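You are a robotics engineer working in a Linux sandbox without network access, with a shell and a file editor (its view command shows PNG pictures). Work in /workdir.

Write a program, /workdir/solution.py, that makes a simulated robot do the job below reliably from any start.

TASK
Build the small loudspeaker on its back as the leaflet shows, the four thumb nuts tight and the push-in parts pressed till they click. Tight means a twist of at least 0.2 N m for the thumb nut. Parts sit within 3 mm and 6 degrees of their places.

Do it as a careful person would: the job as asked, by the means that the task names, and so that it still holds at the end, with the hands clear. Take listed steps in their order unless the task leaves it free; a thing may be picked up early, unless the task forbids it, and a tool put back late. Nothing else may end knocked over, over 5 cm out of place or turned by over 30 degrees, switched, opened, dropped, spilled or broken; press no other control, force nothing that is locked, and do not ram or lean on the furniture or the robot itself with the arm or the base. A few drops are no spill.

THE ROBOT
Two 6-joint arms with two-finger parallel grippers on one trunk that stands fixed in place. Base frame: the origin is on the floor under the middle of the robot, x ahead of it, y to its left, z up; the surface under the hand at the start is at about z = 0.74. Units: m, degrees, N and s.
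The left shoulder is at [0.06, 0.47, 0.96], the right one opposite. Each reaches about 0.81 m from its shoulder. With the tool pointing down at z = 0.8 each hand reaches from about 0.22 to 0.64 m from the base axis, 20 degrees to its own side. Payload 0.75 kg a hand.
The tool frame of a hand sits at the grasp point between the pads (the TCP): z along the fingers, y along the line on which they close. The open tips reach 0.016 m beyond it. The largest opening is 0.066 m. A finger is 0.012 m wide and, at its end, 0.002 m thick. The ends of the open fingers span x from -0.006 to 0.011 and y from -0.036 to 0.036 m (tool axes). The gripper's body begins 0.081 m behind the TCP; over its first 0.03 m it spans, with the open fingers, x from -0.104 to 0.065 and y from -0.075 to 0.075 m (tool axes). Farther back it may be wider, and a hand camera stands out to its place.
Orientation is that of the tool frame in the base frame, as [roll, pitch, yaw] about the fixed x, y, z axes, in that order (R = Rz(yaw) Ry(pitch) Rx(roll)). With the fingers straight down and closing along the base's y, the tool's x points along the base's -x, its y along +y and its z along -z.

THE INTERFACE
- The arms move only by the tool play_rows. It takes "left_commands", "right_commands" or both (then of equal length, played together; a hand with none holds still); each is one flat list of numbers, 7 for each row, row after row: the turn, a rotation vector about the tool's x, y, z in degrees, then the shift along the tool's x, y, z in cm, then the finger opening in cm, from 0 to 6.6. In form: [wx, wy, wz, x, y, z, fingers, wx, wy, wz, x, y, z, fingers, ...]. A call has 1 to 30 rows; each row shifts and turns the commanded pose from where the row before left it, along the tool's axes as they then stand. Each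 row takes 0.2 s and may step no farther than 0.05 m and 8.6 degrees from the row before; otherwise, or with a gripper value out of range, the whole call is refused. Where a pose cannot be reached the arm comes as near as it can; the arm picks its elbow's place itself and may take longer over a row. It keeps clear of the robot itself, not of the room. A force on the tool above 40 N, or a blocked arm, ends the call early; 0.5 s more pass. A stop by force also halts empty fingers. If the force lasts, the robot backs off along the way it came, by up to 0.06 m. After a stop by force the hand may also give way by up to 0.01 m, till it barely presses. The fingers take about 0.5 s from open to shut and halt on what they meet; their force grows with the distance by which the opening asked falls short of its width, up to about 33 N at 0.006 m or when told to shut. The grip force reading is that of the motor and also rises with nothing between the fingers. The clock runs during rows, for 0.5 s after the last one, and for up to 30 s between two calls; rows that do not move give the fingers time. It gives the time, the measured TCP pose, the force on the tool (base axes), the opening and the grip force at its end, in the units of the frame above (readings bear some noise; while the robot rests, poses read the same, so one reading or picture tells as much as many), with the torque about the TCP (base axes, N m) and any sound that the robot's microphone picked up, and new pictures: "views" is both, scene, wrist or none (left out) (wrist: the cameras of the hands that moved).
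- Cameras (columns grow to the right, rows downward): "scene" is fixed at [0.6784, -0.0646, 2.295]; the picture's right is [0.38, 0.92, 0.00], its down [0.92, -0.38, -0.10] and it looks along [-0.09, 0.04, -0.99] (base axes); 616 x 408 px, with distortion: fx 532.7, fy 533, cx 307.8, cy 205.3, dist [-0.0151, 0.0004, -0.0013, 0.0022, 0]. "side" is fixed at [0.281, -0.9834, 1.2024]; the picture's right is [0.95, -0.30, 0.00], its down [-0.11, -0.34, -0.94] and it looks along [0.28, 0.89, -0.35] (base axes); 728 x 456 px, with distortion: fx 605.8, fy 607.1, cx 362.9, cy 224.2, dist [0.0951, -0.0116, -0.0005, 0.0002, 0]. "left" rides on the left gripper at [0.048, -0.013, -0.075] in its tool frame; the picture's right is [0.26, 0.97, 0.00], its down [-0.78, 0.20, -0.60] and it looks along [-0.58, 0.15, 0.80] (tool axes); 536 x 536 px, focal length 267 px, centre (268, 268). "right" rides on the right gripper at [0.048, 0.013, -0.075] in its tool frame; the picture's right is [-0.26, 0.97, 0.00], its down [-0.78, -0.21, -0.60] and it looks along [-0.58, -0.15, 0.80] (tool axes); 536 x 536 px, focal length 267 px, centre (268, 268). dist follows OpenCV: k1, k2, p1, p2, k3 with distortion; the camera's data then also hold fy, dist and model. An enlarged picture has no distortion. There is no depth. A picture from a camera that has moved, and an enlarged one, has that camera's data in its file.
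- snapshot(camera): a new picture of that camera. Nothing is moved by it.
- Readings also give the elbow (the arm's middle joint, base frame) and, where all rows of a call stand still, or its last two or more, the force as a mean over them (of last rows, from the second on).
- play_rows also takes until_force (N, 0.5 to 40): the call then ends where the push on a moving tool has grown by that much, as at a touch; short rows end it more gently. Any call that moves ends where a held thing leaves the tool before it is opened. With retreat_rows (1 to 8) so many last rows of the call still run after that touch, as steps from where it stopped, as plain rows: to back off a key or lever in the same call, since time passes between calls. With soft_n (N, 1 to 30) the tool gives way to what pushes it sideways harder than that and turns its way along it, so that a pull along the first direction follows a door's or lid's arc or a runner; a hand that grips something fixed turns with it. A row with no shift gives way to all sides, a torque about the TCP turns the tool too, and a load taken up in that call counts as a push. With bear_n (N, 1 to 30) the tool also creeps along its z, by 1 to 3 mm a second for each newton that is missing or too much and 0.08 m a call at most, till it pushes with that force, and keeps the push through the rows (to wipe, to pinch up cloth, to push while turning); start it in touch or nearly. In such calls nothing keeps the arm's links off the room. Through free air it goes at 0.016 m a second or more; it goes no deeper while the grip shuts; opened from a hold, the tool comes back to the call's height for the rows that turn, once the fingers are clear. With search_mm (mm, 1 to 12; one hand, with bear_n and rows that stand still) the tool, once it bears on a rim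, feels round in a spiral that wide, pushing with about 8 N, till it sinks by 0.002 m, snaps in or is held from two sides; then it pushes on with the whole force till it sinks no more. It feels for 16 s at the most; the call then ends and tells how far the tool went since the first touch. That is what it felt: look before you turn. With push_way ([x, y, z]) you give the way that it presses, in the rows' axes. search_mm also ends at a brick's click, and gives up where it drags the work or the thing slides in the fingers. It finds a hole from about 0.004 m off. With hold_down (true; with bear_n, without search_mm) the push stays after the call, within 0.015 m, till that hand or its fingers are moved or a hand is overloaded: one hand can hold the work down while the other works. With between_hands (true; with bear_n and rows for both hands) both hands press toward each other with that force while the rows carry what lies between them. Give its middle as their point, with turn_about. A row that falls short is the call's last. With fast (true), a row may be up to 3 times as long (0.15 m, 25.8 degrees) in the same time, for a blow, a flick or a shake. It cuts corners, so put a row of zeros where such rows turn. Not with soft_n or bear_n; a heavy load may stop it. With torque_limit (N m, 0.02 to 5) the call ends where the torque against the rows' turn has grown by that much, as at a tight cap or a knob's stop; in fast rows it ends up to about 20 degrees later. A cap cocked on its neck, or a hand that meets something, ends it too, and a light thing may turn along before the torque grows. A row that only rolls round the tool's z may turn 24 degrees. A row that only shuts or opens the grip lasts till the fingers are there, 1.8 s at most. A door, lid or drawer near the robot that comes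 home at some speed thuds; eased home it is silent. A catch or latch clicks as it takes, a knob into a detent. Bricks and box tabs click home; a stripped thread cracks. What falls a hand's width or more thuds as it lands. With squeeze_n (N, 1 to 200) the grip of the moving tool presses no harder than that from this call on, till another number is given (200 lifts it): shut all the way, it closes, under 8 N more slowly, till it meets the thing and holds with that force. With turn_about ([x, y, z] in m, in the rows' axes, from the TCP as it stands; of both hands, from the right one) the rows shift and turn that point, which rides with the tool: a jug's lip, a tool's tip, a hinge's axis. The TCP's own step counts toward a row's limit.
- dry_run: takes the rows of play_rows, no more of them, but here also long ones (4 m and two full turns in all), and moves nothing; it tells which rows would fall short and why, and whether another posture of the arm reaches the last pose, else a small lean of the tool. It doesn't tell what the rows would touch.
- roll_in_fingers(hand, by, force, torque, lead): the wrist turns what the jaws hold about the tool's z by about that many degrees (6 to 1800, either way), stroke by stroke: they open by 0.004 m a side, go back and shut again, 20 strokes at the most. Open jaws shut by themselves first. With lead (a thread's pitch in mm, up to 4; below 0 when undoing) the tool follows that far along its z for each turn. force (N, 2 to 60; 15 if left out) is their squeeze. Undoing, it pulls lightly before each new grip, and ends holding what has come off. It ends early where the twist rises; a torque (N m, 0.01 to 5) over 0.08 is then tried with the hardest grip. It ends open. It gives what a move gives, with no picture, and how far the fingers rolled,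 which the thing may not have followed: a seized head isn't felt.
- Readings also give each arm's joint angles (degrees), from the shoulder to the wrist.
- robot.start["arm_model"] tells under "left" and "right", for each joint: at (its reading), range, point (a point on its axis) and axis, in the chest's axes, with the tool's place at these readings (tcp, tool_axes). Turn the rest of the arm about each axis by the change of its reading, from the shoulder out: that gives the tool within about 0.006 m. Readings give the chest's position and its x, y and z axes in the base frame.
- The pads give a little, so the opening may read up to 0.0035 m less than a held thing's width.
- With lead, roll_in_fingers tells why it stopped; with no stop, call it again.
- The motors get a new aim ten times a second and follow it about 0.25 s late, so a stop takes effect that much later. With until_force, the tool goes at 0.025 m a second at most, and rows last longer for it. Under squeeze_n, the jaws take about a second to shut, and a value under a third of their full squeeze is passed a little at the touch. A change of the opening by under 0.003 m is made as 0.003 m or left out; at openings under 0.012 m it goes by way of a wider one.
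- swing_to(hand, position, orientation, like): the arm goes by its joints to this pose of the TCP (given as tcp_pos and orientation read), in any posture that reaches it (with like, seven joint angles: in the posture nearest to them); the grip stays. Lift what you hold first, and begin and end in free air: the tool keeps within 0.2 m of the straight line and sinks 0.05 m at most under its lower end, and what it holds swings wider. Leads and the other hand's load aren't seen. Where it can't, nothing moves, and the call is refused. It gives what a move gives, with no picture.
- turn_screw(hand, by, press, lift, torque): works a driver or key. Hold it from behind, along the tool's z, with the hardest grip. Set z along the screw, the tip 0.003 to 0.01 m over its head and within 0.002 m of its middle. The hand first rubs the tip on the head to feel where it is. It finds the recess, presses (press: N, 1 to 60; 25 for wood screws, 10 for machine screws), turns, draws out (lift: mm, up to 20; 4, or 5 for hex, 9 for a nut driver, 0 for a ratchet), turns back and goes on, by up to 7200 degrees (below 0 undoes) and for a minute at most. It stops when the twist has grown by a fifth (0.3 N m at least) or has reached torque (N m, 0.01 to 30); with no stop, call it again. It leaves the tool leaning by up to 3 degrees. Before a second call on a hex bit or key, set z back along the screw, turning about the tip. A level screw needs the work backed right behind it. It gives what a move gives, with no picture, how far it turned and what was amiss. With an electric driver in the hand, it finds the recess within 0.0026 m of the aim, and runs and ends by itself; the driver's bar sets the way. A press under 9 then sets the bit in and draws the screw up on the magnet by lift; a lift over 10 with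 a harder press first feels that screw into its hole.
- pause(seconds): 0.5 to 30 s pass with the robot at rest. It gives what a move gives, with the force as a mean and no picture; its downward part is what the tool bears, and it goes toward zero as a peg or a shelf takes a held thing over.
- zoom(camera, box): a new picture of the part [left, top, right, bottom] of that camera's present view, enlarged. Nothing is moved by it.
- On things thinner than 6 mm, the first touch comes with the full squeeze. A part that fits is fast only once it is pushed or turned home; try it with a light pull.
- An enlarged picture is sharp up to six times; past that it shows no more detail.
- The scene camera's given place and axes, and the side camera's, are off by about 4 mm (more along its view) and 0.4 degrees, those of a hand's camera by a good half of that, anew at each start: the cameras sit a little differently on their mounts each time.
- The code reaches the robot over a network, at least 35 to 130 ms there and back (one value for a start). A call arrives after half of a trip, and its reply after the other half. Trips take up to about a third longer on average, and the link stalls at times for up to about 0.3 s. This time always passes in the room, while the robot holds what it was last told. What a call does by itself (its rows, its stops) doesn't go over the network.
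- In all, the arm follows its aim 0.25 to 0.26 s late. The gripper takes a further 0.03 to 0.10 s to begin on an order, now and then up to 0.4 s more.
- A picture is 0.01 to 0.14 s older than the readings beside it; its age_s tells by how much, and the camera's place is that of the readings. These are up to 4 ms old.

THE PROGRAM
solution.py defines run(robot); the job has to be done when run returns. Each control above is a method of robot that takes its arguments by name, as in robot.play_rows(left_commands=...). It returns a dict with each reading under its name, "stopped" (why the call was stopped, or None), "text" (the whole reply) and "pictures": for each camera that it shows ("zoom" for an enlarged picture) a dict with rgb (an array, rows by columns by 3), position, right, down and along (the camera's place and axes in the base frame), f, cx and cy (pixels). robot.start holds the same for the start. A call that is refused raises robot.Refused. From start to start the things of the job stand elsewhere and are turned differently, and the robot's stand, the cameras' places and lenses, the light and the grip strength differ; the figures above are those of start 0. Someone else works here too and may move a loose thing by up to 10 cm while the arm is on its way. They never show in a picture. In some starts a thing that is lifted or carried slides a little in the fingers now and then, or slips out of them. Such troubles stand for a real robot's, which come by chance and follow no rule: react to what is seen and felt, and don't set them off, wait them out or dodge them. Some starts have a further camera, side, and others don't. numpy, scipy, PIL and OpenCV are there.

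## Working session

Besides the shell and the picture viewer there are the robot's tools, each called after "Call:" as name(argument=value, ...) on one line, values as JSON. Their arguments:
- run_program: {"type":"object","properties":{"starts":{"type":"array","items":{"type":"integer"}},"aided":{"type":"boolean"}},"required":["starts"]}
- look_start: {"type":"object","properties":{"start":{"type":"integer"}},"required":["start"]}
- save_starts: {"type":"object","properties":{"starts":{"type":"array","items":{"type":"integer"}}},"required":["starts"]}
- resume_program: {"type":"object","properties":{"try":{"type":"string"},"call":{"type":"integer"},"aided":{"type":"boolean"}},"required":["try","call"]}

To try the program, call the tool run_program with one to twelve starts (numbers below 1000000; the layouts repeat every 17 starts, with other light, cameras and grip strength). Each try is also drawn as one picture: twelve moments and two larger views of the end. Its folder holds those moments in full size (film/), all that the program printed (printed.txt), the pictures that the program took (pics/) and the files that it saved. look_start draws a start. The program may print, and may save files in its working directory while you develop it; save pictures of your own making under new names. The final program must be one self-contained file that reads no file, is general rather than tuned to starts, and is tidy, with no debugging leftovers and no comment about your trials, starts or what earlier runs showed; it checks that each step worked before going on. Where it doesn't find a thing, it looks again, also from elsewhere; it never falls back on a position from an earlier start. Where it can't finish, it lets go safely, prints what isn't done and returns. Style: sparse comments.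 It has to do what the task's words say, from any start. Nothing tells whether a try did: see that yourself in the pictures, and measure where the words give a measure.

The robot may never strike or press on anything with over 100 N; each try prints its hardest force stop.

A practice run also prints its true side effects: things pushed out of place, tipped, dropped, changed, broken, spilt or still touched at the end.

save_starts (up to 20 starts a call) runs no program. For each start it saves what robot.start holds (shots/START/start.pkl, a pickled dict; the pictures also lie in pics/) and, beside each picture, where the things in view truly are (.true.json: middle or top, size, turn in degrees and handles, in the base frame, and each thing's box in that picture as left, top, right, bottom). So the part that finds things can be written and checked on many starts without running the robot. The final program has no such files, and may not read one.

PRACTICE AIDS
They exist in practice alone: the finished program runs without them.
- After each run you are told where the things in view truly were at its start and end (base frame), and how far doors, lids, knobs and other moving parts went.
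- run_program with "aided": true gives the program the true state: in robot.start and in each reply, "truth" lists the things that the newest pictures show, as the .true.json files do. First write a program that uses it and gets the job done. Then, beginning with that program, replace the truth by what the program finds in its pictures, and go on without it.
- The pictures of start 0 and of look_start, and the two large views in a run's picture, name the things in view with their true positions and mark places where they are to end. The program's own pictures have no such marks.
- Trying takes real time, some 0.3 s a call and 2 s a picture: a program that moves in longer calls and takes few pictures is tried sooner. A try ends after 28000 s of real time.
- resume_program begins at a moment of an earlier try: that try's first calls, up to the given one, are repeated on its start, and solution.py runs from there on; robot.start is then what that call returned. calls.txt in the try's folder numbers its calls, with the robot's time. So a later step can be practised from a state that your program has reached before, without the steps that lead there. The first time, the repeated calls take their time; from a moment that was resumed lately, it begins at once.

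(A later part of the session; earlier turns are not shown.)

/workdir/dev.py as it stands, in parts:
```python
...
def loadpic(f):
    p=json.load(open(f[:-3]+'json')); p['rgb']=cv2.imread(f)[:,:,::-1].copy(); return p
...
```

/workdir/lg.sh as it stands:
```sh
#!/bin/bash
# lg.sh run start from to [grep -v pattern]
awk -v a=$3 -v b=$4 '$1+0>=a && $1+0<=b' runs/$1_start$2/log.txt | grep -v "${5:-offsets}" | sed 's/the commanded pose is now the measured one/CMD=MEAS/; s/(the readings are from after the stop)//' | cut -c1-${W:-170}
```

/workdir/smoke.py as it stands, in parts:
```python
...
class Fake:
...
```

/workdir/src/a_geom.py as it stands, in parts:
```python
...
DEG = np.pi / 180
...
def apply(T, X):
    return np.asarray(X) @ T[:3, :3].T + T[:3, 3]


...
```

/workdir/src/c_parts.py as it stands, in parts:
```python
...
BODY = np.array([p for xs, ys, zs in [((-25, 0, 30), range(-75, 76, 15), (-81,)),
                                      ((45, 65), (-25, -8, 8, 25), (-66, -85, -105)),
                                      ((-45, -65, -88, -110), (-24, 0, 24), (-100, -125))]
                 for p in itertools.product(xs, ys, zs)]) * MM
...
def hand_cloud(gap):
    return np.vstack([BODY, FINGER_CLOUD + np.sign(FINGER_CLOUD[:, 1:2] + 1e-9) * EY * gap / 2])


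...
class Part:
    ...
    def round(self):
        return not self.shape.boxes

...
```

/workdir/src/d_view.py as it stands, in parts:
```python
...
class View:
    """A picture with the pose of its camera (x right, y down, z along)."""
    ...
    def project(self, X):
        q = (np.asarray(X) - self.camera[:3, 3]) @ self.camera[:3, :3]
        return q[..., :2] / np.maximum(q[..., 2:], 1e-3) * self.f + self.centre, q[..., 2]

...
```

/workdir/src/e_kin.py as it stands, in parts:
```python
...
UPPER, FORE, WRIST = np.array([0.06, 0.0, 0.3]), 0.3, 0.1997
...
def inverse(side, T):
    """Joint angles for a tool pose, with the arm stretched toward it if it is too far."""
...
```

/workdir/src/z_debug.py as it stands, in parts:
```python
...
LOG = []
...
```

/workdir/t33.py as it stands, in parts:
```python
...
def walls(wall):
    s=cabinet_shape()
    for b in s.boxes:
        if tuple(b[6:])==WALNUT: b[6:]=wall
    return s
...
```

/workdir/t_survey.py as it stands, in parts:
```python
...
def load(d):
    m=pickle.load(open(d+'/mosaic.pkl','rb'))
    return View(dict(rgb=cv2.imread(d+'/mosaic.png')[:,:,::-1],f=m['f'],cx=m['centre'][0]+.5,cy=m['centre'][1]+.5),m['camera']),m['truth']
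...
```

```bash
cd /workdir && W=260 ./lg.sh 040 168 510 530 "offsets\|fit "; sed -n '518,526p' runs/040_start168/calls.txt | cut -c1-400; echo; W=260 ./lg.sh 034 117 705 718 "offsets\|fit "; sed -n '711,716p' runs/034_start117/calls.txt | cut -c1-400
```

```text
510 call l 948.1 [544.6 396.5 801.9] 54.3 [-3.6, 1.4, -7.4] 0.02 -81.8
510 rise [1.0 -0.5 0.4] [-0.1 -0.1 -0.3]
510 RELAY vent left tilt 35.0 pen 0.0 [0.544 0.445 0.753] [-0.068 -0.994  0.087] [0.515 0.475 0.74 ] [-0. -0.  1.]
511 call l 949.6 [544.9 396.6 803.2] 54.3 [-0.6, 1.0, -6.8] 0.01 -81.8
512 call l 950.6 [545.5 396.5 815.6] 54.3 [-4.0, 0.1, -6.6] 0.03 -81.8
512 rise [0.6 -0.1 0.4] [-0.1 -0.1 -0.1]
513 call l 952.2 [538.5 394.6 828.6] 54.3 [-15.3, 6.6, 1.4] -0.12 -59.9
513 swing [-4.7 2.1 -7.0] [-0.4 1.2 -0.1] lead -0.0 r 0.487
514 call l 954.2 [542.6 392.1 809.9] 54.3 [-0.4, -0.1, 3.3] 0.12 -58.1
514 descend miss [-0.6 -0.3 -0.7] [-0.2 0.6 0.1] lead [-0.  -0.5  0.4  0.  -0.6 -0.3]
515 TRUTH vent [0.543, 0.422, 0.755] 5.0 86 [0.731, 0.778]
516 call l 956.6 [541.2 393.1 760.1] 54.3 [-0.9, 1.3, 3.5] 0.17 -54.1
516 descend miss [-1.6 0.8 -1.4] [-0.3 0.3 0.2] lead [-0.2 -0.4  0.1  0.3 -0.5 -0.4]
517 call l 957.7 [542.3 392.5 759.3] 30.4 [6.7, -1.8, 1.9] 0.05 -53.8
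517 GRIP vent gap 30.4 width 34.0
518 call l 958.9 [546.1 391.2 794.7] 30.4 [10.8, -4.3, -6.5] -0.21 -55.6
518 rise [3.8 -1.4 2.3] [-0.3 -0.9 0.0]
519 hold vent [40.9  0.5 36.6] [-0.769 -0.007 -0.639]
520 call l 960.7 [545.3 391.8 864.7] 30.4 [-2.1, 2.0, -5.8] -0.19 -60.3
520 rise [-0.7 0.4 0.6] [-0.2 -0.3 0.0]
521 call l 963.2 [516.5 471.6 882.7] 30.4 [-19.2, -12.5, 1.1] 0.17 -128.1 the left forearm leant on something, up to 11 N
521 swing [1.3 -7.7 16.0] [1.1 -2.0 -1.4] lead -5.6 r 0.455
522 hold vent [40.9  0.4 36.7] [-0.766 -0.007 -0.643]
523 call l 964.4 [515.9 470.8 872.3] 30.4 [5.5, 1.2, -2.9] 0.09 -129.1 the left forearm leant on something, up to 33 N stops so far: 1 stopped in row 3 (left hand): the arm was blocked (forearm on something outside); CMD=MEAS
523 TROUBLE the left arm was stopped ['  File "solution.py", line 1729, in put_down', '    arm.descend(shifted(T, EZ * 0.012), 0.008)', '    ~~~~~~~~~~~^^^^^^^^^^^^^^^^^^^^^^^^^^^^^^^', '  File "solution.py", line 795, in descend', '    self.play((top, 0.03), 
524 call l 965.6 [518.3 471.1 920.1] 30.4 [-3.4, -1.3, -6.9] 0.23 -125.7 the left forearm leant on something, up to 6 N stops so far: 1
524 rise [2.3 0.3 14.8] [0.4 -1.7 0.2]
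525 call l 968.2 [538.2 394.2 812.2] 30.4 [-14.5, 6.9, 2.3] -0.11 -57.6 stops so far: 1
525 swing [-4.5 2.1 -6.8] [-0.3 0.9 -0.0] lead -0.0 r 0.487
526 hold vent [41.   0.3 36.7] [-0.769 -0.003 -0.639]
527 call l 970.4 [542.4 390.9 772. ] 30.4 [1.8, -1.5, 4.1] 0.14 -54.3 stops so far: 1
527 descend miss [-0.2 -1.0 1.0] [0.0 -0.1 -0.2] lead [-0.  -0.3 -0.1  0.2 -0.4 -0.3]
528 call l 972.0 [540.8 391.1 758.9] 30.4 [-5.0, 1.3, 8.8] 0.31 -53.0 stops so far: 1
529 call l 973.4 [540.9 390.8 758.7] 54.3 [5.5, -2.4, -0.1] 0.1 -53.1 stops so far: 1
530 call l 974.8 [544.7 389.4 805.1] 54.3 [15.2, -5.7, -5.8] -0.15 -55.4 stops so far: 1
530 rise [3.9 -1.5 3.4] [-0.5 -1.2 -0.0]
518 958.9 s play_rows
519 959.0 s snapshot
520 960.7 s play_rows
521 963.2 s swing_to
522 963.3 s snapshot
523 964.4 s play_rows
524 965.6 s play_rows
525 968.2 s swing_to
526 968.3 s snapshot

705 call l 1211.1 [539.1 395.2 828.7] 54.0 [-14.5, 6.7, 1.4] -0.09 -59.8 stops so far: 3, the hardest at 40 N
706 call l 1213.1 [542.3 391.9 809.4] 54.0 [2.6, -2.1, 4.4] 0.12 -57.8 stops so far: 3, the hardest at 40 N
706 descend miss [-1.6 -1.1 -1.1] [0.1 0.4 0.0] lead [-0.  -0.4  0.1  0.  -0.4 -0.1]
708 call l 1215.5 [537.7 392.3 761.8] 54.0 [-2.9, 0.9, 2.9] 0.14 -53.9 stops so far: 3, the hardest at 40 N
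708 descend miss [-1.3 -0.3 0.3] [0.0 0.1 0.0] lead [ 0.  -0.3 -0.   0.1 -0.5 -0.1]
709 call l 1217.0 [538.1 391.8 760.1] 30.3 [-1.8, 0.7, 4.8] 0.05 -53.7 stops so far: 3, the hardest at 40 N
709 GRIP vent gap 30.3 width 34.0
710 call l 1218.2 [540.5 391.2 794.1] 30.3 [1.9, -1.2, -5.6] -0.19 -56.2 stops so far: 3, the hardest at 40 N
710 rise [2.4 -0.7 0.9] [-0.1 -0.2 -0.2]
711 hold vent [41.1  1.2 38.1] [-0.772 -0.02  -0.635]
712 call l 1219.9 [541.3 391.  864.6] 30.3 [-3.3, 1.5, -6.5] -0.17 -61.1 stops so far: 3, the hardest at 40 N
712 rise [0.9 -0.4 0.6] [-0.1 -0.2 0.3]
713 call l 1222.4 [511.2 469.1 861.3] 30.3 [-19.1, -12.3, 2.3] 0.18 -127.3 the left forearm leant on something, up to 19 N stops so far: 3, the hardest at 40 N
714 hold vent [41.1  1.  38.2] [-0.77  -0.019 -0.637]
715 call l 1223.5 [514.9 469.5 850.5] 30.3 [6.3, 1.7, -2.0] -0.01 -129.3 the left forearm leant on something, up to 35 N stops so far: 4, the hardest at 40 N stopped in row 3 (left hand): the arm was blocked (forearm on something outside); CMD=MEAS
715 TROUBLE the left arm was stopped ['  File "solution.py", line 1623, in put_down', '    arm.descend(shifted(T, EZ * 0.012), 0.008)', '    ~~~~~~~~~~~^^^^^^^^^^^^^^^^^^^^^^^^^^^^^^^', '  File "solution.py", line 752, in descend', '    self.play((top, 0.03), 
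716 call l 1224.7 [515.5 469.5 895.6] 30.3 [-3.0, -2.2, -6.3] 0.19 -126.8 stops so far: 4, the hardest at 40 N
716 rise [0.5 -0.0 12.0] [0.2 -1.5 -0.2]
717 call l 1227.3 [533.7 393.7 813.9] 30.3 [-14.2, 6.4, 1.4] -0.1 -57.9 stops so far: 4, the hardest at 40 N
718 hold vent [41.2  0.9 38.1] [-0.772 -0.016 -0.635]
711 1222.4 s snapshot
712 1223.5 s play_rows
713 1224.7 s play_rows
714 1227.3 s swing_to
715 1227.3 s snapshot
716 1229.4 s play_rows
```

View /workdir/runs/040_start168/film.png

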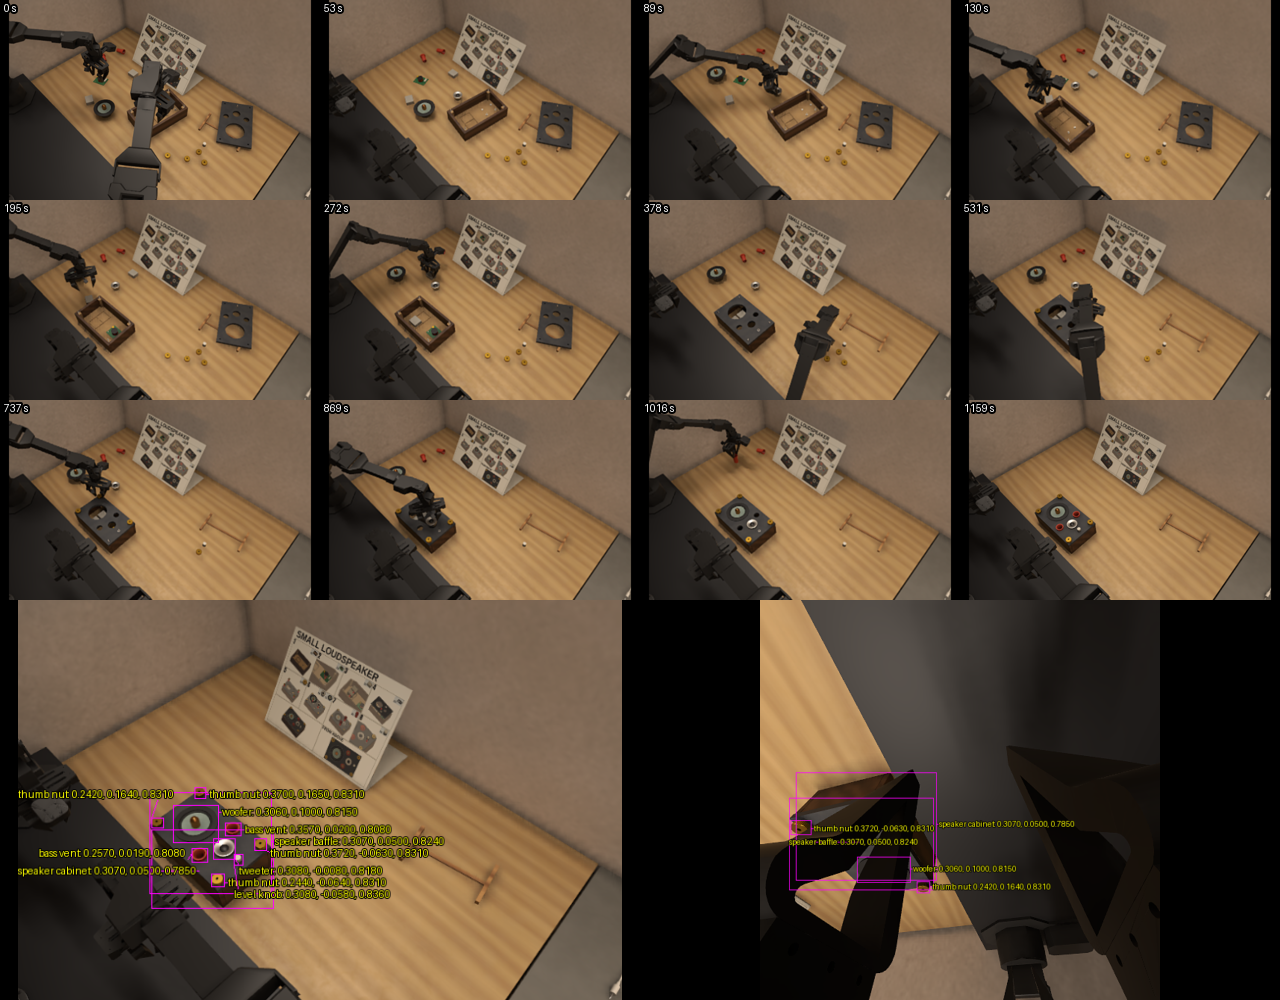

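```bash
cd /workdir && cat > t72.py <<'E'
import pickle, numpy as np, glob, sys
from dev import *
np.set_printoptions(precision=3, suppress=True, linewidth=200)
for run, call in (('040_start168', 522), ('034_start117', 714)):
    F = pickle.load(open(f'runs/{run}/fits.pkl', 'rb'))
    for f in F:
        if f['call'] == call and f['tool'] is not None:
            T = f['tool']; w = T[:3, 3] - WRIST * T[:3, 2]
            print(run, T[:3, 3], 'z', T[:3, 2], 'wrist', w, inverse('left', T) / DEG, 'hand ymax', apply(T, hand_cloud(0.03))[:, 1].max())
            break
# largest wrist y of all looks
rows = []
for d in sorted(glob.glob('runs/03[4-9]_*') + glob.glob('runs/040_*')):
    try: F = pickle.load(open(d + '/fits.pkl', 'rb'))
    except Exception: continue
    seen = set()
    for f in F:
        if f['tool'] is not None and f['call'] not in seen:
            seen.add(f['call']); T = f['tool']; w = T[:3, 3] - WRIST * T[:3, 2]
            rows.append((w[1], w[0], w[2], d, f['call']))
rows.sort(reverse=True)
for r in rows[:25]: print(np.round(r[:3], 3), r[3], int(r[3].split('start')[1]) % 17, r[4])
rows.sort()
for r in rows[:8]: print(np.round(r[:3], 3), r[3], int(r[3].split('start')[1]) % 17, r[4])
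rows.sort(key=lambda r: -r[1])
for r in rows[:8]: print(np.round(r[:3], 3), r[3], int(r[3].split('start')[1]) % 17, r[4])
E
head -20 dev.py; python3 t72.py
```

```text
import pickle,json,glob,os,sys,time
for f in sorted(glob.glob('/workdir/src/[a-z]_*.py')): exec(open(f).read())
np.set_printoptions(precision=2, suppress=True, linewidth=200)
KIND={'speaker cabinet':'cabinet','damping block':'block','speaker baffle':'baffle','crossover board':'board','thumb nut':'nut','woofer':'woofer','tweeter':'tweeter','bass vent':'vent','level knob':'knob'}
def loadpic(f):
    p=json.load(open(f[:-3]+'json')); p['rgb']=cv2.imread(f)[:,:,::-1].copy(); return p
def truepose(t):
    k=KIND[t['name']]; c=np.array(t['centre'])
    if k=='vent' and t['tilt']>45:
        R=turn(EZ*(t['yaw']+180)*DEG)@turn(EY*t['tilt']*DEG); return pose(c-R[:,2]*.0255,R)
    return flat_pose(c[0],c[1],c[2]-t['size'][2]/2 if k=='baffle' else t['foot_top_z'][0],t['yaw']*DEG)
def draw(v,items,scale=1,crop=None):
    im=cv2.resize(v.rgb.astype(np.uint8)[:,:,::-1],None,fx=scale,fy=scale,interpolation=cv2.INTER_CUBIC).copy()
    U=[]
    for shape,T,others in items:
        P,n,st=v.edges(shape,T,others)
        if len(P)==0: continue
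        uv=v.project(apply(T,P))[0]; pl,di=v.candidates(uv,n,st,3,.7); ok=((np.abs(pl)<1.2)*di).max(1)>.2
        U.append((uv+.5)*scale)
        for u,o in zip((uv+.5)*scale-.5,ok): cv2.circle(im,tuple(int(x) for x in u*16),14,(0,255,0) if o else (255,0,255),-1,cv2.LINE_AA,4)
040_start168 [0.516 0.469 0.884] z [-0.05  -0.753 -0.656] wrist [0.526 0.62  1.015] [ 17.795  37.102  -7.535 -44.75   85.285 127.84 ] hand ymax 0.5929993262971264
034_start117 [0.51  0.466 0.862] z [-0.099 -0.765 -0.636] wrist [0.53  0.619 0.989] [ 17.562  40.308  -7.951 -44.527  86.238 127.16 ] hand ymax 0.5901668585547772Traceback (most recent call last):
  File "/workdir/t72.py", line 18, in <module>
    if f['tool'] is not None and f['call'] not in seen:
       ~^^^^^^^^
KeyError: 'tool'
```

```bash
cd /workdir && sed -i "s/if f\['tool'\] is not None and f\['call'\] not in seen/if f.get('tool') is not None and f['call'] not in seen/" t72.py && python3 t72.py
```

```text
040_start168 [0.516 0.469 0.884] z [-0.05  -0.753 -0.656] wrist [0.526 0.62  1.015] [ 17.795  37.102  -7.535 -44.75   85.285 127.84 ] hand ymax 0.5929993262971264
034_start117 [0.51  0.466 0.862] z [-0.099 -0.765 -0.636] wrist [0.53  0.619 0.989] [ 17.562  40.308  -7.951 -44.527  86.238 127.16 ] hand ymax 0.5901668585547772
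[0.664 0.451 0.931] runs/037_start130 11 371
[0.663 0.457 0.939] runs/037_start130 11 367
[0.646 0.61  0.946] runs/036_start105 3 483
[0.645 0.611 0.949] runs/036_start105 3 488
[0.645 0.61  0.945] runs/034_start105 3 489
[0.644 0.61  0.946] runs/034_start105 3 494
[0.644 0.61  0.947] runs/040_start156 3 459
[0.644 0.609 0.954] runs/037_start139 3 813
[0.643 0.611 0.951] runs/040_start156 3 464
[0.643 0.608 0.946] runs/037_start139 3 808
[0.642 0.61  0.943] runs/040_start173 3 444
[0.642 0.611 0.949] runs/040_start173 3 450
[0.627 0.578 0.988] runs/040_start173 3 508
[0.623 0.631 1.005] runs/038_start144 8 135
[0.622 0.634 1.004] runs/034_start110 8 136
[0.622 0.633 1.004] runs/039_start161 8 131
[0.621 0.634 1.   ] runs/034_start110 8 141
[0.621 0.633 0.996] runs/039_start161 8 135
[0.62  0.526 1.015] runs/040_start168 15 522
[0.62  0.633 0.996] runs/038_start144 8 139
[0.619 0.53  0.989] runs/034_start117 15 714
[0.599 0.57  0.999] runs/040_start168 15 603
[0.599 0.559 0.988] runs/034_start117 15 742
[0.599 0.563 0.957] runs/038_start151 15 578
[0.598 0.555 0.989] runs/040_start168 15 550
[-0.674  0.517  0.931] runs/036_start120 1 411
[-0.673  0.519  0.933] runs/036_start120 1 415
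[-0.635  0.419  0.934] runs/034_start94 9 352
[-0.634  0.418  0.928] runs/038_start145 9 368
[-0.634  0.417  0.934] runs/038_start145 9 362
[-0.633  0.418  0.928] runs/034_start94 9 357
[-0.563  0.601  0.994] runs/039_start157 4 208
[-0.561  0.598  1.003] runs/039_start157 4 204
[-0.43   0.653  1.006] runs/037_start141 5 276
[-0.428  0.651  1.004] runs/034_start107 5 174
[-0.429  0.651  1.   ] runs/039_start158 5 188
[-0.43   0.65   1.003] runs/038_start124 5 185
[-0.429  0.65   1.003] runs/036_start124 5 197
[-0.431  0.647  1.006] runs/034_start107 5 266
[-0.45   0.647  1.01 ] runs/034_start107 5 236
[0.458 0.644 1.014] runs/040_start156 3 395
```

```bash
cd /workdir && cat t54.py; echo ------; cat t63.py; echo ------; cat smoke.py; echo -----; cat ed.py; cat build.py
```

```text
"""find_fallen and seat search on saved pictures"""
exec(open('/workdir/crop.py').read().split("if __name__")[0])
import sys,types
m=sys.modules['sol']=types.ModuleType('sol')
for k,v in list(globals().items()):
    if isinstance(v,type): setattr(m,k,v)
def loadjob(f):
    job=pickle.load(open(f,'rb')); attach(job,None); return job
log=lambda *a:print(*[np.round(x,3) if isinstance(x,(float,np.ndarray)) else x for x in a])
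np.set_printoptions(precision=3)
if __name__=='__main__':
  ims=[]
  for d,ck,cs,kind,place in (('runs/036_start124',715,(677,630),'nut',(.434,.27,.85)),('runs/036_start115',731,(502,550),'tweeter',(.3,.02,.85))):
    job=loadjob(f'{d}/ck_{ck}.pkl')
    for c in cs:
        v,F=survey_view(d,c); s=Survey(v); t=time.time()
        r=s.find_fallen(kind,[place,job.cabinet.place],job.bench.parts,np.zeros(3)); print('time',time.time()-t)
        ims.append(cv2.resize(np.uint8(np.clip(v.rgb[::2,::2,::-1]*.5+s.gain[:v.rgb[::2].shape[0],:,None]*(0,0,400),0,255))[150:,150:550],(400,240)))
        for p in r: ims.append(draw(v,[(p.shape,p.pose,job.bench.others(v,p))],5,400))
  v,F=getfit('runs/036_start115',486,0); sh=SHAPES['tweeter']; A=both(F['tool'][:3,:3])
  for sink in (0,.003,.005,.008):
    f=v.find(sh,shifted(F['prior'],-EZ*sink),A@spread(4,.8,4,3,8,3)@A.T,[(SHAPES[k],T) for k,T in F['others']]); print(sink,f.quality,mmdeg(offset(f.pose,F['prior'])))
  sheet(ims,4)
------
"""Monte Carlo: a part is moved by 5-10 cm; is there still a grasp?"""
exec(open('/workdir/t54.py').read().split("if __name__=='__main__':\n  ims")[0])
log=lambda *a:None
import re
from multiprocessing import Pool
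cv2.setNumThreads(1)
def cases(d):
    out=[]; L=open(d+'/log.txt').read().splitlines(); ck=None
    for l in L:
        if 'CHECKPOINT' in l: ck=int(l.split()[0])
        m=re.match(r'\d+ (RELAY|INSTALL) (\w+) .*?\[([^\]]*)\]',l)
        if m and ck is not None:
            T=re.findall(r'\[([^\]]*)\]',l); out.append((d,ck,m[2],np.array(m[3].split(),float),np.array(T[1].split(),float) if m[1]=='RELAY' else EZ))
    return out
def gap(B,p):
    X=np.float32(p.footprint); g=1
    for q in B.parts:
        if q is not p:
            F=np.float32(q.footprint)
            g=min(g,min(-cv2.pointPolygonTest(F,x.tolist(),True) for x in X),min(-cv2.pointPolygonTest(X,x.tolist(),True) for x in F))
    return g
def one(a):
    k,(d,ck,kind,place,axis)=a; rng=np.random.default_rng(k)
    job=loadjob(f'{d}/ck_{ck}.pkl'); B=job.bench
    if not B.loose(kind): return
    p=min(B.loose(kind),key=lambda q:norm(q.place-place))
    if norm(p.place-place)>.01:
        if axis[2]<.9: return
        p.pose=flat_pose(*place[:2],TABLE,bearing(p.pose[:3,0]))
    T0=p.pose
    for _ in range(30):
        p.pose=shifted(T0,level(rng.uniform(0,7))*rng.uniform(.05,.1)); F=p.footprint
        if F[:,0].min()>.2 and gap(B,p)>.012 and min(a.radius(p.middle) for a in job.arms)<.735 and -.56<F[:,1].min() and F[:,1].max()<.62: break
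    else: return
    t=time.time(); G=B.varied_grasps(p); best=min([g.cost for g in G],default=np.inf)
    if best==np.inf or FULL and best>3 and B.relay(p,job.arms) is None:
        keep=B.parts; B.parts=[q for q in keep if q is p or q not in B.loose()]
        alone=len(B.varied_grasps(p)); B.parts=keep
        return k,kind,False,d[5:],ck,p.place.round(3),round(p.pose[2,2],1),'gap',round(gap(B,p),3),'r',round(min(a.radius(p.middle) for a in job.arms),3),'n',len(B.grasps(p,job.arms)),len(G),'alone',alone,[q.kind for q in B.parts if q is not p and norm(q.place-p.place)<.1+.12*(q.kind in('cabinet','baffle'))]
    return k,kind,True,best
FULL=False
if __name__=='__main__':
    C=[c for d in sorted(glob.glob('runs/03[89]*')) for c in cases(d) if c[2]!='baffle']
    R=[r for r in Pool(2).map(one,list(enumerate(C*int(sys.argv[1]))),8) if r]
    print(len(C),len(R),'fail',sum(not r[2] for r in R),'cost>6',sum(r[2] and r[3]>6 for r in R))
    for r in R:
        if not r[2]: print(*r)
------
"""smoke.py layout...: runs the job against a perfect kinematic robot with stubbed vision, to catch plain bugs"""
exec(open('/workdir/dev.py').read())
os.makedirs('/tmp/smoke',exist_ok=True); os.chdir('/tmp/smoke'); RESUME=None
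checkpoint=lambda *a:None
class Fake:
    Refused=type('Refused',(Exception,),{})
    def __init__(s,n):
        s.start=FakeRobot(n).start; s.T={h:tcp(s.start,h) for h in HANDS}; s.gap={h:.066 for h in HANDS}; s.t=0; s.n=0; s.job=None; s.twist=0; s.rolled=0
        s.mount={h:inv(s.T[h])@camera_pose(s.start['pictures'][h]) for h in HANDS}; s.truth=None
    def reply(s,text='',**kw):
        r=dict(stopped=None,text=text,time_s=round(s.t,1),pictures={}); s.n+=1
        for h in HANDS: r.update({h+'_tcp_pos':s.T[h][:3,3].tolist(),h+'_orientation':Rotation.from_matrix(s.T[h][:3,:3]).as_euler('xyz',degrees=True).tolist(),h+'_finger_gap':s.gap[h],h+'_ft_force':[0,0,0],h+'_ft_torque':[0,0,s.twist],h+'_joint angles':[0]*7})
        return {**r,**kw}
    def play_rows(s,**kw):
        h='left' if 'left_commands' in kw else 'right'; rows=np.reshape(kw[h+'_commands'],(-1,7)); assert 1<=len(rows)<=30,len(rows); text=''; s.twist=0
        A=pose(kw.get('turn_about',(0,0,0)))
        for r in rows:
            assert norm(r[3:6])<=5.001 and (norm(r[:3])<=8.6 or (norm(r[:2])==0 and norm(r[3:6])==0 and abs(r[2])<=24)),r
            s.T[h]=s.T[h]@A@pose(r[3:6]/100,turn(r[:3]*DEG))@inv(A); s.t+=.2
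            s.gap[h]=r[6]/100 if r[6]>0 else s.width
            if 'torque_limit' in kw:
                s.rolled+=r[2]
                if s.rolled>2100: text='now the measured one'; s.twist=.35; s.stops=getattr(s,'stops',0)+1; s.rolled*=s.stops%2; break
        if kw.get('bear_n',0)>10: text='heard: snap'
        s.t+=.6; return s.reply(text)
    def swing_to(s,hand,position,orientation,like):
        T=pose(position,Rotation.from_euler('xyz',orientation,degrees=True).as_matrix()); s.t+=1+np.abs(inverse(hand,T)-inverse(hand,s.T[hand])).max()/1.0; s.T[hand]=T; return s.reply()
    def snapshot(s,camera):
        C=s.T[camera]@s.mount[camera]; s.t+=.1; s.pics+=1
        return s.reply(pictures={camera:dict(rgb=np.zeros((536,536,3)),f=267,cx=268,cy=268,position=C[:3,3],right=C[:3,0],down=C[:3,1],along=C[:3,2])})
View.find=lambda self,shape,prior,cov,others=(),least=.6: Fit(prior,np.eye(6),.9,100)
View.fit=lambda self,shape,prior,cov,others=(),start=None,reach=8: Fit(prior,np.eye(6),.9,100)
def survey(self,kinds=STOCK):
    for arm in self.arms: self.park(arm)
    if self.cabinet is None:
        self.bench.parts=true_parts(N); self.cabinet=self.anchor=self.bench.of_kind('cabinet')[0]; self.calibration.work=self.cabinet.pose
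        if os.environ.get('UPSET'):
            B=self.bench
            for kind,k,tilt in (('nut',0,180),('nut',1,90),('knob',0,180),('vent',0,180),('tweeter',0,int(os.environ['UPSET']))):
                p=B.of_kind(kind)[k]; p.pose=flat_pose(*p.place[:2],0,1.)@resting(kind,tilt)
            p=B.of_kind('nut')[2]; w=B.of_kind('woofer')[0]; self.pin(p,pose(w.place+(.024,-.012,.0575),turn(EY*168*DEG)))
Job.survey=survey
take0=Job.take
def take(self,part,grasp): R.width=grasp.grip.width; return take0(self,part,grasp)
Job.take=take; Arm.ROLLING=Arm.ROLLING*0
for N in map(int,sys.argv[1:]):
    R=Fake(N); R.pics=0; LOG.clear(); run(R); print(N,'time',round(R.t),'calls',R.n,'pics',R.pics); print('\n'.join([l for l in LOG if 'TROUBLE' in l or 'Traceback' in l][:3])); print('\n'.join(l[:190] for l in LOG if ('RELAY' in l or 'PLAN' in l) and os.environ.get('UPSET')))
-----
def sub(f,a,b,n=1):
    s=open(f).read(); assert s.count(a)>=1,(f,a); assert n!=1 or s.count(a)==1,(f,a,s.count(a)); open(f,'w').write(s.replace(a,b))
def between(f,a,b,new):
    s=open(f).read(); i=s.index(a); j=s.index(b,i+1) if b else len(s); open(f,'w').write(s[:i]+new+s[j:])
A,B,C,D,F,G,H,J,Z=['/workdir/src/%s.py'%n for n in('a_geom','b_shape','c_parts','d_view','f_arm','g_plan','h_survey','j_job','z_debug')]
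"""build.py [dev patch file] [ck=path]: makes solution.py; with no argument, the final one."""
import sys,glob,re,base64
args=sys.argv[1:]
src=''.join(open(f).read() for f in sorted(glob.glob('/workdir/src/[a-y]_*.py')))
if args:
    src+=open('/workdir/src/z_debug.py').read()
    ck=[a[3:] for a in args if a.startswith('ck=')]
    src+='\nRESUME=%r\n'%((int(re.findall(r'ck_(\d+)',ck[0])[0]),base64.b64encode(open(ck[0],'rb').read())) if ck else None,)
    for a in args:
        if not a.startswith('ck='): src+='\n'+open(a).read()
else: src=''.join(l for l in src.splitlines(True) if not l.rstrip().endswith('#D'))
open('/workdir/solution.py','w').write(src); compile(src,'solution.py','exec'); print(len(src.splitlines()),'lines')
```

```bash
cd /workdir && W=200 ./lg.sh 040 166 455 480 "offsets\| call \|rise" | cut -c1-220; cat src/d_view.py
```

```text
455 INSTALL woofer left [0.523 0.227 0.74 ]
458 swing [-3.5 0.8 -7.4] [0.5 0.7 -0.6] lead -0.0 r 0.523
459 descend miss [-3.9 3.6 -12.0] [0.8 1.3 0.1] lead [-0.1 -0.3  0.4  0.  -0.5 -0.2]
460 fit 162 woofer q 0.93 n 449 [-0.9 0.3 0.1] [-0.2 0.1 0.0]
460 TRUTH woofer [0.517, 0.23, 0.775] -75.0 0 [0.74, 0.811]
461 descend miss [-0.5 1.6 -2.2] [0.3 0.2 0.4] lead [-0.1 -0.5  0.3 -0.1 -0.5  0.2]
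462 descend miss [0.3 0.4 -0.0] [0.0 0.0 -0.2] lead [-0.2 -0.5  0.4 -0.2 -0.5 -0.1]
463 GRIP woofer gap 21.3 width 21.6
465 fit 163 woofer q 0.91 n 476 [0.0 0.1 -0.2] [-0.2 0.0 -0.0]
465 hold woofer [ 3.1  0.1 60.3] [-0.002 -0.    -1.   ]
467 swing [4.5 -3.7 12.9] [-1.3 -1.1 0.4] lead -5.6 r 0.434
468 fit 164 woofer q 0.85 n 446 [0.1 -0.3 -0.3] [0.1 -0.0 0.0]
468 hold woofer [ 3.   0.2 60.3] [ 0.    -0.002 -1.   ]
468 fit 165 baffle q 0.0 n 0 [0.0 0.0 0.0] [0.0 0.0 0.0]
468 fit 166 baffle q 0.0 n 0 [0.0 0.0 0.0] [0.0 0.0 0.0]
468 fit 167 baffle q 0.21 n 27 [-1.9 -6.9 0.3] [-0.0 -0.0 -2.4]
468 TROUBLE the cabinet is not where it was ['       ~~~~~~~~~~^^^^^^^^', '  File "solution.py", line 1880, in enter', '    self.align(arm, S)', '    ~~~~~~~~~~^^^^^^^^', '  File "solution.py", line 1
470 swing [-0.8 -1.0 6.2] [0.1 -0.4 -0.5] lead -0.0 r 0.522
471 fit 168 woofer q 0.92 n 475 [0.1 0.3 -0.2] [-0.1 -0.0 -0.0]
471 hold woofer [ 2.9  0.1 60.3] [-0.  0. -1.]
472 descend miss [4.7 -3.1 13.4] [-0.8 -1.6 -0.2] lead [-0.1  0.6  0.6 -0.2 -0.3 -0.1]
477 swing [0.4 -4.0 4.8] [-1.0 0.0 0.5] lead -5.6 r 0.29

# ---------------------------------------------------------------- seeing

class View:
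    """A picture with the pose of its camera (x right, y down, z along)."""

    def __init__(self, picture, camera=None):
        self.rgb = picture["rgb"].astype(np.float32)
        self.f, self.centre = float(picture["f"]), np.array([picture["cx"], picture["cy"]]) - 0.5
        self.size = np.array(self.rgb.shape[1::-1])
        self.camera = camera_pose(picture) if camera is None else camera
        self.arm, self.fingers = None, []
        self.key = picture.get('position'), picture.get('age_s'), picture['cx']  #D

    def project(self, X):
        q = (np.asarray(X) - self.camera[:3, 3]) @ self.camera[:3, :3]
        return q[..., :2] / np.maximum(q[..., 2:], 1e-3) * self.f + self.centre, q[..., 2]

    def rays(self, uv):
        return np.c_[(uv - self.centre) / self.f, np.ones(len(uv))] @ self.camera[:3, :3].T

    def on_plane(self, uv, z):
        rays = self.rays(np.reshape(uv, (-1, 2)))
        return self.camera[:3, 3] + rays * (z - self.camera[2, 3]) / np.minimum(rays[:, 2:], -1e-3)

    def inside(self, uv, margin=3):
        return ((uv > margin) & (uv < self.size - 1 - margin)).all(-1)

    def render(self, uv, bodies):
        """Depth, expected colour and index of the body (-1: none) seen at these pixels."""
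        rays = self.rays(uv)
        depth, colour, owner = np.full(len(uv), np.inf), np.tile(np.float64(WOOD), (len(uv), 1)), np.full(len(uv), -1)
        for k, (shape, T) in enumerate(bodies):
            d, c, n = shape.cast(apply(inv(T), self.camera[:3, 3]), rays @ T[:3, :3])
            hit = d < depth
            depth[hit], owner[hit] = d[hit], k
            colour[hit] = c[hit] * (0.6 + 0.4 * np.clip(n[hit] @ T[2, :3], 0, 1))[:, None]
        depth[(owner < 0) & (self.on_plane(uv, TABLE)[:, 0] < STAND[0])] = 0  # edges against the stand don't count
        return depth, colour, owner

    def edges(self, shape, T, others=(), pitch=4.0):
        """The visible edges of a shape: points in its frame, normals in the picture, expected colour steps."""
        eye = apply(inv(T), self.camera[:3, 3])
        P, tangent = shape.outline(eye, lambda p: pitch * norm(p - eye) / self.f)
        uv, z = self.project(apply(T, P))
        along = self.project(apply(T, P + 1e-4 * tangent))[0] - uv
        keep = self.inside(uv) & (z > 0.02) & (np.linalg.norm(along, axis=1) * z / self.f > 2e-5)
        P, uv, z, normal = P[keep], uv[keep], z[keep], unit(along[keep])[:, ::-1] * (1, -1)
        probes = np.vstack([uv + k * normal for k in (-0.15, 0.15, -1.2, 1.2)])
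        depth, colour, owner = (a.reshape(4, len(P), *a.shape[1:])
                                for a in self.render(probes, [(shape, T), *others, *self.fingers]))
        slack = np.maximum(1.5 * MM, 2.5 * z / self.f)
        close, far = colour[1] - colour[0], colour[3] - colour[2]
        strength = np.linalg.norm(far, axis=1) / np.linalg.norm(colour[2] + colour[3], axis=1) * 2
        keep = ((depth[:2].min(0) > z - slack) & (owner[:2] == 0).any(0) & (strength > 0.15)
                & ((owner[2:] <= 0) | (depth[2:] > z - slack)).all(0)
                & ((close * far).sum(1) > 0.3 * (far * far).sum(1)))
        # Foam, white and bright metal are surely lighter only than black, the baffle surely darker only than wood.
        known = (colour[2:].max(2).min(0) < 60) | all(shape is not SHAPES[kind] for kind in GLOSSY)
        known &= (colour[2:].max((0, 2)) > 100) | (shape is not SHAPES["baffle"])
        return P[keep], normal[keep], (unit(far) * known[:, None])[keep]

    def response(self, uv, normal, step, reach, blur):
        """How well the picture matches the expected colour steps, along each normal."""
        s = np.arange(-reach - 1.0, reach + 1.1, 0.5)
        image = cv2.GaussianBlur(self.rgb, (0, 0), blur)
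        profile = 0
        for side in (-1.2, 0, 1.2):
            at = (uv + side * normal[:, ::-1] * (1, -1))[:, None] + s[:, None] * normal[:, None]
            profile = profile + cv2.remap(image, at.astype(np.float32), None, cv2.INTER_LINEAR,
                                          borderMode=cv2.BORDER_REPLICATE) / 3
        change = profile[:, 4:] - profile[:, :-4]
        size = np.linalg.norm(change, axis=2)
        agree = np.where(step.any(1)[:, None], np.einsum("nsc,nc->ns", change, step) / (size + 1e-6), 0.7)
        mean = unit(profile[:, 4:] + profile[:, :-4])
        hue = np.linalg.norm(change - mean * (change * mean).sum(2, keepdims=True), axis=2)
        return s[2:-2], size * np.clip(agree + 0.1, 0, 1) + hue, np.linalg.norm(profile[:, 2:-2], axis=2)

    def candidates(self, uv, normal, step, reach, blur):
        """For each edge point the few best places along its normal, and how distinct they are (0 to 1)."""
        s, score, bright = self.response(uv, normal, step, reach, blur)
        a, b, c = score[:, :-2], score[:, 1:-1], score[:, 2:]
        peak = np.where((b >= a) & (b > c), b / (bright[:, 1:-1] * 0.06 + 6) * max(1, blur), 0)
        rows, best = np.arange(len(uv))[:, None], np.argsort(-peak, axis=1)[:, :4]
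        fine = 0.25 * (a - c) / np.minimum(a - 2 * b + c, -1e-6)
        peak = peak[rows, best]
        return (s[1:-1] + np.clip(fine, -0.25, 0.25))[rows, best], np.clip(peak - 0.45, 0, None) / (peak + 0.3)

    def jacobian(self, X, origin, normal):
        """Change of the edges' places along their normals with a nudge of the body."""
        q = (X - self.camera[:3, 3]) @ self.camera[:3, :3]
        g = (np.c_[normal, -(normal * q[:, :2]).sum(1) / q[:, 2]] * self.f / q[:, 2:]) @ self.camera[:3, :3].T
        return np.c_[g, np.cross(X - origin, g)]

    def coarse(self, shape, T, others, reach):
        """Slides a shape across the picture, by up to reach pixels, to where its edges match best."""
        P, normal, step = self.edges(shape, T, others)
        if len(P) < 8:
            return T, 0.0
        pick = np.linspace(0, len(P) - 1, min(len(P), 150)).astype(int)
        (uv, z), normal, step = self.project(apply(T, P[pick])), normal[pick], step[pick]
        grid = float(np.clip(np.ptp(uv, axis=0).max() / 45, 1, 4))
        image = cv2.GaussianBlur(self.rgb, (0, 0), 0.8 * grid)
        scale = (np.linalg.norm(image, axis=2, keepdims=True) * 0.06 + 6) / grid * 4
        gx, gy = (cv2.Sobel(image, -1, dx, 1 - dx) / scale for dx in (1, 0))
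        s = np.arange(-(reach // grid), reach // grid + 1) * grid
        shifts = np.stack(np.meshgrid(s, s), -1).reshape(-1, 2)
        shifts = shifts[np.linalg.norm(shifts, axis=1) <= reach]
        at = (uv[None] + shifts[:, None]).astype(np.float32)
        known = step.any(1)
        step = np.where(known[:, None], step, (0.8, 0.5, 0.2))
        ax, ay = ((cv2.remap(g, at, None, cv2.INTER_LINEAR) * step).sum(2) for g in (gx, gy))
        across = ax * normal[:, 0] + ay * normal[:, 1]
        across = np.where(known, across, np.abs(across))
        score = (np.clip(across, 0, None) ** 3 / (np.hypot(ax, ay) ** 3 + 0.8 * np.hypot(ax, ay) ** 2 + 0.05)).mean(1)
        k = np.argmax(score * (1 - 0.15 * (shifts ** 2).sum(1) / reach ** 2))
        return shifted(T, self.camera[:3, :2] @ shifts[k] * np.median(z) / self.f), float(score[k])

    def fit(self, shape, prior, cov, others=(), start=None, reach=8):
        """Fits a shape's edges to the picture, given a prior pose and its covariance."""
        T = prior if start is None else start
        firm = np.linalg.inv(cov)
        for reach in [r for r in (16, 8, 4) if r <= reach] + [2.5, 2]:
            P, normal, step = self.edges(shape, T, others)
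            if len(P) < 8:
                return Fit(prior, np.zeros((6, 6)), 0.0, 0)
            seen = self.project(apply(T, P))[0]
            places, distinct = self.candidates(seen, normal, step, int(reach + 1), max(0.7, reach / 8))
            for width in np.geomspace(reach * 0.7, max(reach * 0.25, 0.7), 5):
                X = apply(T, P)
                miss = places - ((self.project(X)[0] - seen) * normal).sum(1)[:, None]
                vote = distinct / (1 + (miss / width) ** 2) ** 2
                rows, k = np.arange(len(P)), vote.argmax(1)
                miss, J = miss[rows, k], self.jacobian(X, T[:3, 3], normal)
                weight = vote[rows, k] / (width ** 2 + len(P) / 150)
                info = (J.T * weight) @ J
                T = nudged(T, np.linalg.solve(info + firm, J.T @ (weight * miss) - firm @ offset(T, prior)))
        good = np.clip(2.5 * distinct, 0, 1) * (np.abs(places - (places[rows, k] - miss)[:, None]) < 1.2)
        return Fit(T, info, float(good.max(1).mean()), len(P))

    def find(self, shape, prior, cov, others=(), least=0.6):
        """Like fit, but searches as widely as the covariance asks."""
        reach = 3 * np.sqrt(np.linalg.eigvalsh(cov[:3, :3])[-1]) * self.f / norm(prior[:3, 3] - self.camera[:3, 3])
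        fit = self.fit(shape, prior, cov, others) if reach < 12 else Fit(prior, None, 0.0, 0)
        if fit.quality < max(least, 0.8):
            twist, size = min(np.sqrt(cov[5, 5]), 15 * DEG), np.abs(shape.boxes)[:, :6].max() if shape.boxes else 0.03
            steps = int(twist * max(size, 0.06) / 0.0035 + 0.6) if shape.boxes or prior[2, 2] < 0.9 else 0
            starts = [self.coarse(shape, nudged(prior, np.r_[0, 0, 0, 0, 0, a]), others, np.clip(reach, 15, 90))
                      for a in np.linspace(-2 * twist, 2 * twist, 2 * steps + 1) * (steps > 0)]
            for start, _ in sorted(starts, key=lambda s: -s[1])[:2]:
                fit = max(fit, self.fit(shape, prior, cov, others, start), key=lambda f: f.quality)
        log_fit(self, shape, prior, fit, others)  #D
        return fit

    def find_tumbled(self, kind, middle, others, rival=None):
        """Fits a part that lies any way up with its middle near a point; a rival fit has to be clearly beaten."""
        shape, fits = SHAPES[kind], []
        reach = 0.014 * self.f / norm(middle - self.camera[:3, 3])
        for tilt in [0] if shape.boxes else [0, 15, 30, *TIPPED.get(kind, ())]:
            yaws = range(0, 360 if tilt % 180 or shape.boxes else 1, 45 if 0 < tilt < 45 else 20)
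            starts = [self.coarse(shape, pose(middle, turn(EZ * yaw * DEG) @ turn(EY * tilt * DEG))
                                  @ pose(-CLOUDS[kind].mean(0)), others, reach) for yaw in yaws]
            starts.sort(key=lambda s: -s[1])
            fits += [self.fit(shape, T, spread(4, 4, 5, 9, 9, 9), others) for T, _ in starts[:3]]
        fit = max(fits, key=lambda f: f.evidence)
        log("tumbled", kind, " ".join("%.2f/%d/%d" % (f.quality, np.arccos(np.clip(f.pose[2, 2], -1, 1)) / DEG, f.count) for f in fits))  #D
        log_fit(self, shape, pose(middle), fit, others)  #D
        if rival is None:
            return fit
        differs = rival.quality < 0.6 or angle_between(fit.pose[:3, 2], rival.pose[:3, 2]) > 18 * DEG
        return fit if differs and fit.quality > 0.62 and fit.evidence > 1.15 * rival.evidence + 3 else rival


class Fit:
    def __init__(self, T, info, quality, count):
        self.pose, self.info, self.quality, self.count = T, info, quality, count
        self.evidence = count * (quality - 0.5)


def camera_pose(picture):
    axes = np.array([picture["right"], picture["down"], picture["along"]], float).T
    return pose(picture["position"], Rotation.from_matrix(axes).as_matrix())
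```

```bash
cd /workdir && for d in runs/03[89]_* runs/040_*; do echo -n "$(basename $d): "; awk '/hold woofer/{c=$1} /fit [0-9]+ baffle/{if($1==c) printf "%s/%s ", $6,$8}' $d/log.txt; echo; done | cut -c1-150
```

```text
038_start115: 0.95/21 0.85/75 0.77/105 
038_start124: 1.0/57 0.88/72 0.78/99 
038_start142: 1.0/25 0.89/74 0.77/101 
038_start143: 0.94/54 0.83/78 0.75/103 
038_start144: 0.94/52 0.81/88 0.73/103 
038_start145: 1.0/48 0.95/100 0.94/86 0.93/100 
038_start146: 1.0/40 0.96/100 0.95/85 
038_start147: 0.96/49 0.84/73 0.73/97 
038_start148: 0.91/11 0.85/73 0.75/101 
038_start149: 1.0/20 0.85/72 0.74/101 
038_start150: 0.97/67 0.85/74 0.81/103 
038_start151: 0.94/72 0.84/76 0.73/100 
039_start152: 1.0/27 0.88/75 0.8/104 0.78/98 0.78/102 
039_start153: 0.89/24 0.88/71 0.76/100 0.76/100 
039_start154: 0.93/41 0.85/70 0.71/99 0.71/99 0.71/99 0.73/98 
039_start155: 0.76/17 0.86/70 0.76/100 
039_start156: 
039_start157: 1.0/43 0.86/77 0.76/103 0.77/103 
039_start158: 0.98/44 0.85/73 0.76/102 0.77/102 0.79/100 
039_start159: 0.94/36 0.88/73 0.82/118 0.81/110 
039_start160: 0.94/68 0.8/96 0.78/105 
039_start161: 0.98/56 0.85/79 0.79/106 
039_start162: 1.0/57 0.96/111 0.92/93 0.92/96 
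039_start163: 1.0/50 0.96/140 0.98/139 0.96/143 0.99/138 
040_start156: 0.91/64 0.8/84 0.76/99 
040_start164: 0.0/0 0.78/9 0.88/69 0.79/99 0.79/101 
040_start165: 0.93/14 0.82/73 0.71/99 0.76/92 
040_start166: 0.0/0 0.0/0 0.21/27 0.69/13 0.77/13 0.88/71 0.76/102 0.78/101 
040_start167: 0.91/63 0.87/77 0.8/104 0.78/100 0.77/100 0.8/103 
040_start168: 0.98/61 0.86/76 0.71/96 0.8/88 
040_start169: 0.91/33 0.84/71 0.78/97 0.75/96 
040_start170: 1.0/19 0.87/73 0.81/99 
040_start171: 1.0/44 0.96/105 0.95/88 
040_start172: 1.0/12 0.87/71 0.74/101 0.76/102 
040_start173: 0.95/73 0.83/89 0.79/103 
040_start174: 0.97/33 0.88/73 0.78/102 
```

```bash
cd /workdir && cp -r src src_old10 && cat > t73.py <<'E'
"""wrist y and number of relays per layout, on the fake robot"""
import sys
args=sys.argv[1:]; sys.argv=sys.argv[:1]
exec(open('/workdir/smoke.py').read())
rep0=Fake.reply
def reply(s,*a,**k):
    T=s.T['left']; s.ymax=max(getattr(s,'ymax',0),T[1,3]-WRIST*T[1,2]); s.hmax=max(getattr(s,'hmax',0),apply(T,BODY)[:,1].max()); return rep0(s,*a,**k)
Fake.reply=reply
for N in map(int,args):
    R=Fake(N); R.pics=0; LOG.clear(); run(R); print(N,'t',round(R.t),'wrist',round(R.ymax,3),'hand',round(R.hmax,3),'relays',sum('RELAY' in l for l in LOG),'pen',sum('RELAY' in l and 'pen 0.0' not in l for l in LOG),'tilts',[int(abs(float(l.split('tilt')[1].split()[0]))) for l in LOG if 'RELAY vent left' in l],flush=True)
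E
(python3 t73.py 0 1 2 3 4 5 6 7 8 > /tmp/a1.txt & python3 t73.py 9 10 11 12 13 14 15 16 > /tmp/a2.txt; wait); cat /tmp/a1.txt /tmp/a2.txt | grep -v troubles
```

```text
0 t 939 wrist 0.504 hand 0.585 relays 11 pen 3 tilts [35, 28, 35]
1 t 895 wrist 0.585 hand 0.611 relays 10 pen 1 tilts [35, 35]
2 t 911 wrist 0.536 hand 0.61 relays 10 pen 1 tilts [35, 0, 35]
3 t 847 wrist 0.642 hand 0.658 relays 7 pen 2 tilts [41, 47, 35]
4 t 885 wrist 0.538 hand 0.55 relays 9 pen 0 tilts [0, 35, 35]
5 t 835 wrist 0.516 hand 0.589 relays 6 pen 1 tilts [35, 35]
6 t 848 wrist 0.551 hand 0.605 relays 7 pen 1 tilts [35, 35]
7 t 879 wrist 0.553 hand 0.604 relays 9 pen 0 tilts [0, 35, 20, 35]
8 t 798 wrist 0.627 hand 0.707 relays 6 pen 0 tilts [35, 35]
9 t 916 wrist 0.583 hand 0.575 relays 10 pen 2 tilts [0, 35, 35, 35]
10 t 810 wrist 0.6 hand 0.576 relays 8 pen 0 tilts [0, 35, 35]
11 t 932 wrist 0.524 hand 0.545 relays 11 pen 1 tilts [35, 0, 35]
12 t 861 wrist 0.51 hand 0.562 relays 8 pen 0 tilts [35, 41]
13 t 852 wrist 0.612 hand 0.615 relays 8 pen 1 tilts [35, 35]
14 t 867 wrist 0.577 hand 0.582 relays 8 pen 1 tilts [35, 28, 35]
15 t 895 wrist 0.594 hand 0.596 relays 10 pen 2 tilts [0, 35, 28, 35]
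16 t 900 wrist 0.57 hand 0.592 relays 11 pen 2 tilts [47, 0, 35]
```

```bash
cd /workdir && ls shots/15 shots/15/pics && cat > t74.py <<'E'
from dev import *
ims=[]
for n in range(17):
    f=sorted(glob.glob(f'shots/{n}/pics/*scene.png'))[0]; p=loadpic(f); v=View(p)
    xs=np.arange(0.1,1.05,0.004); ys=np.arange(-0.9,0.95,0.004)
    X,Y=np.meshgrid(xs,ys,indexing='ij'); P=np.stack([X,Y,0*X+.74],-1)
    uv=v.project(P)[0].astype(np.float32); im=cv2.remap(p['rgb'][:,:,::-1],uv,None,cv2.INTER_LINEAR)[::-1,::-1].copy()
    for y in (.6,.7,.8,-.6,-.7): c=int((ys[-1]-y)/.004); cv2.line(im,(c,0),(c,25),(0,255,0),1); cv2.line(im,(c,110),(c,135),(0,255,0),1)
    for x in (.7,.8,.9): r=int((xs[-1]-x)/.004); cv2.line(im,(130,r),(150,r),(255,255,0),1)
    cv2.putText(im,str(n),(200,230),0,.7,(0,255,255),2); ims.append(im)
ims.append(0*ims[0])
cv2.imwrite('pics/walls.png',np.vstack([np.hstack(ims[k:k+3]) for k in range(0,18,3)]))
E
python3 t74.py
```

```text
shots/15:
pics
start.pkl

shots/15/pics:
000_left.json
000_left.png
000_left.true.json
000_right.json
000_right.png
000_right.true.json
000_scene.json
000_scene.png
000_scene.true.json
000_side.json
000_side.png
000_side.true.json
```

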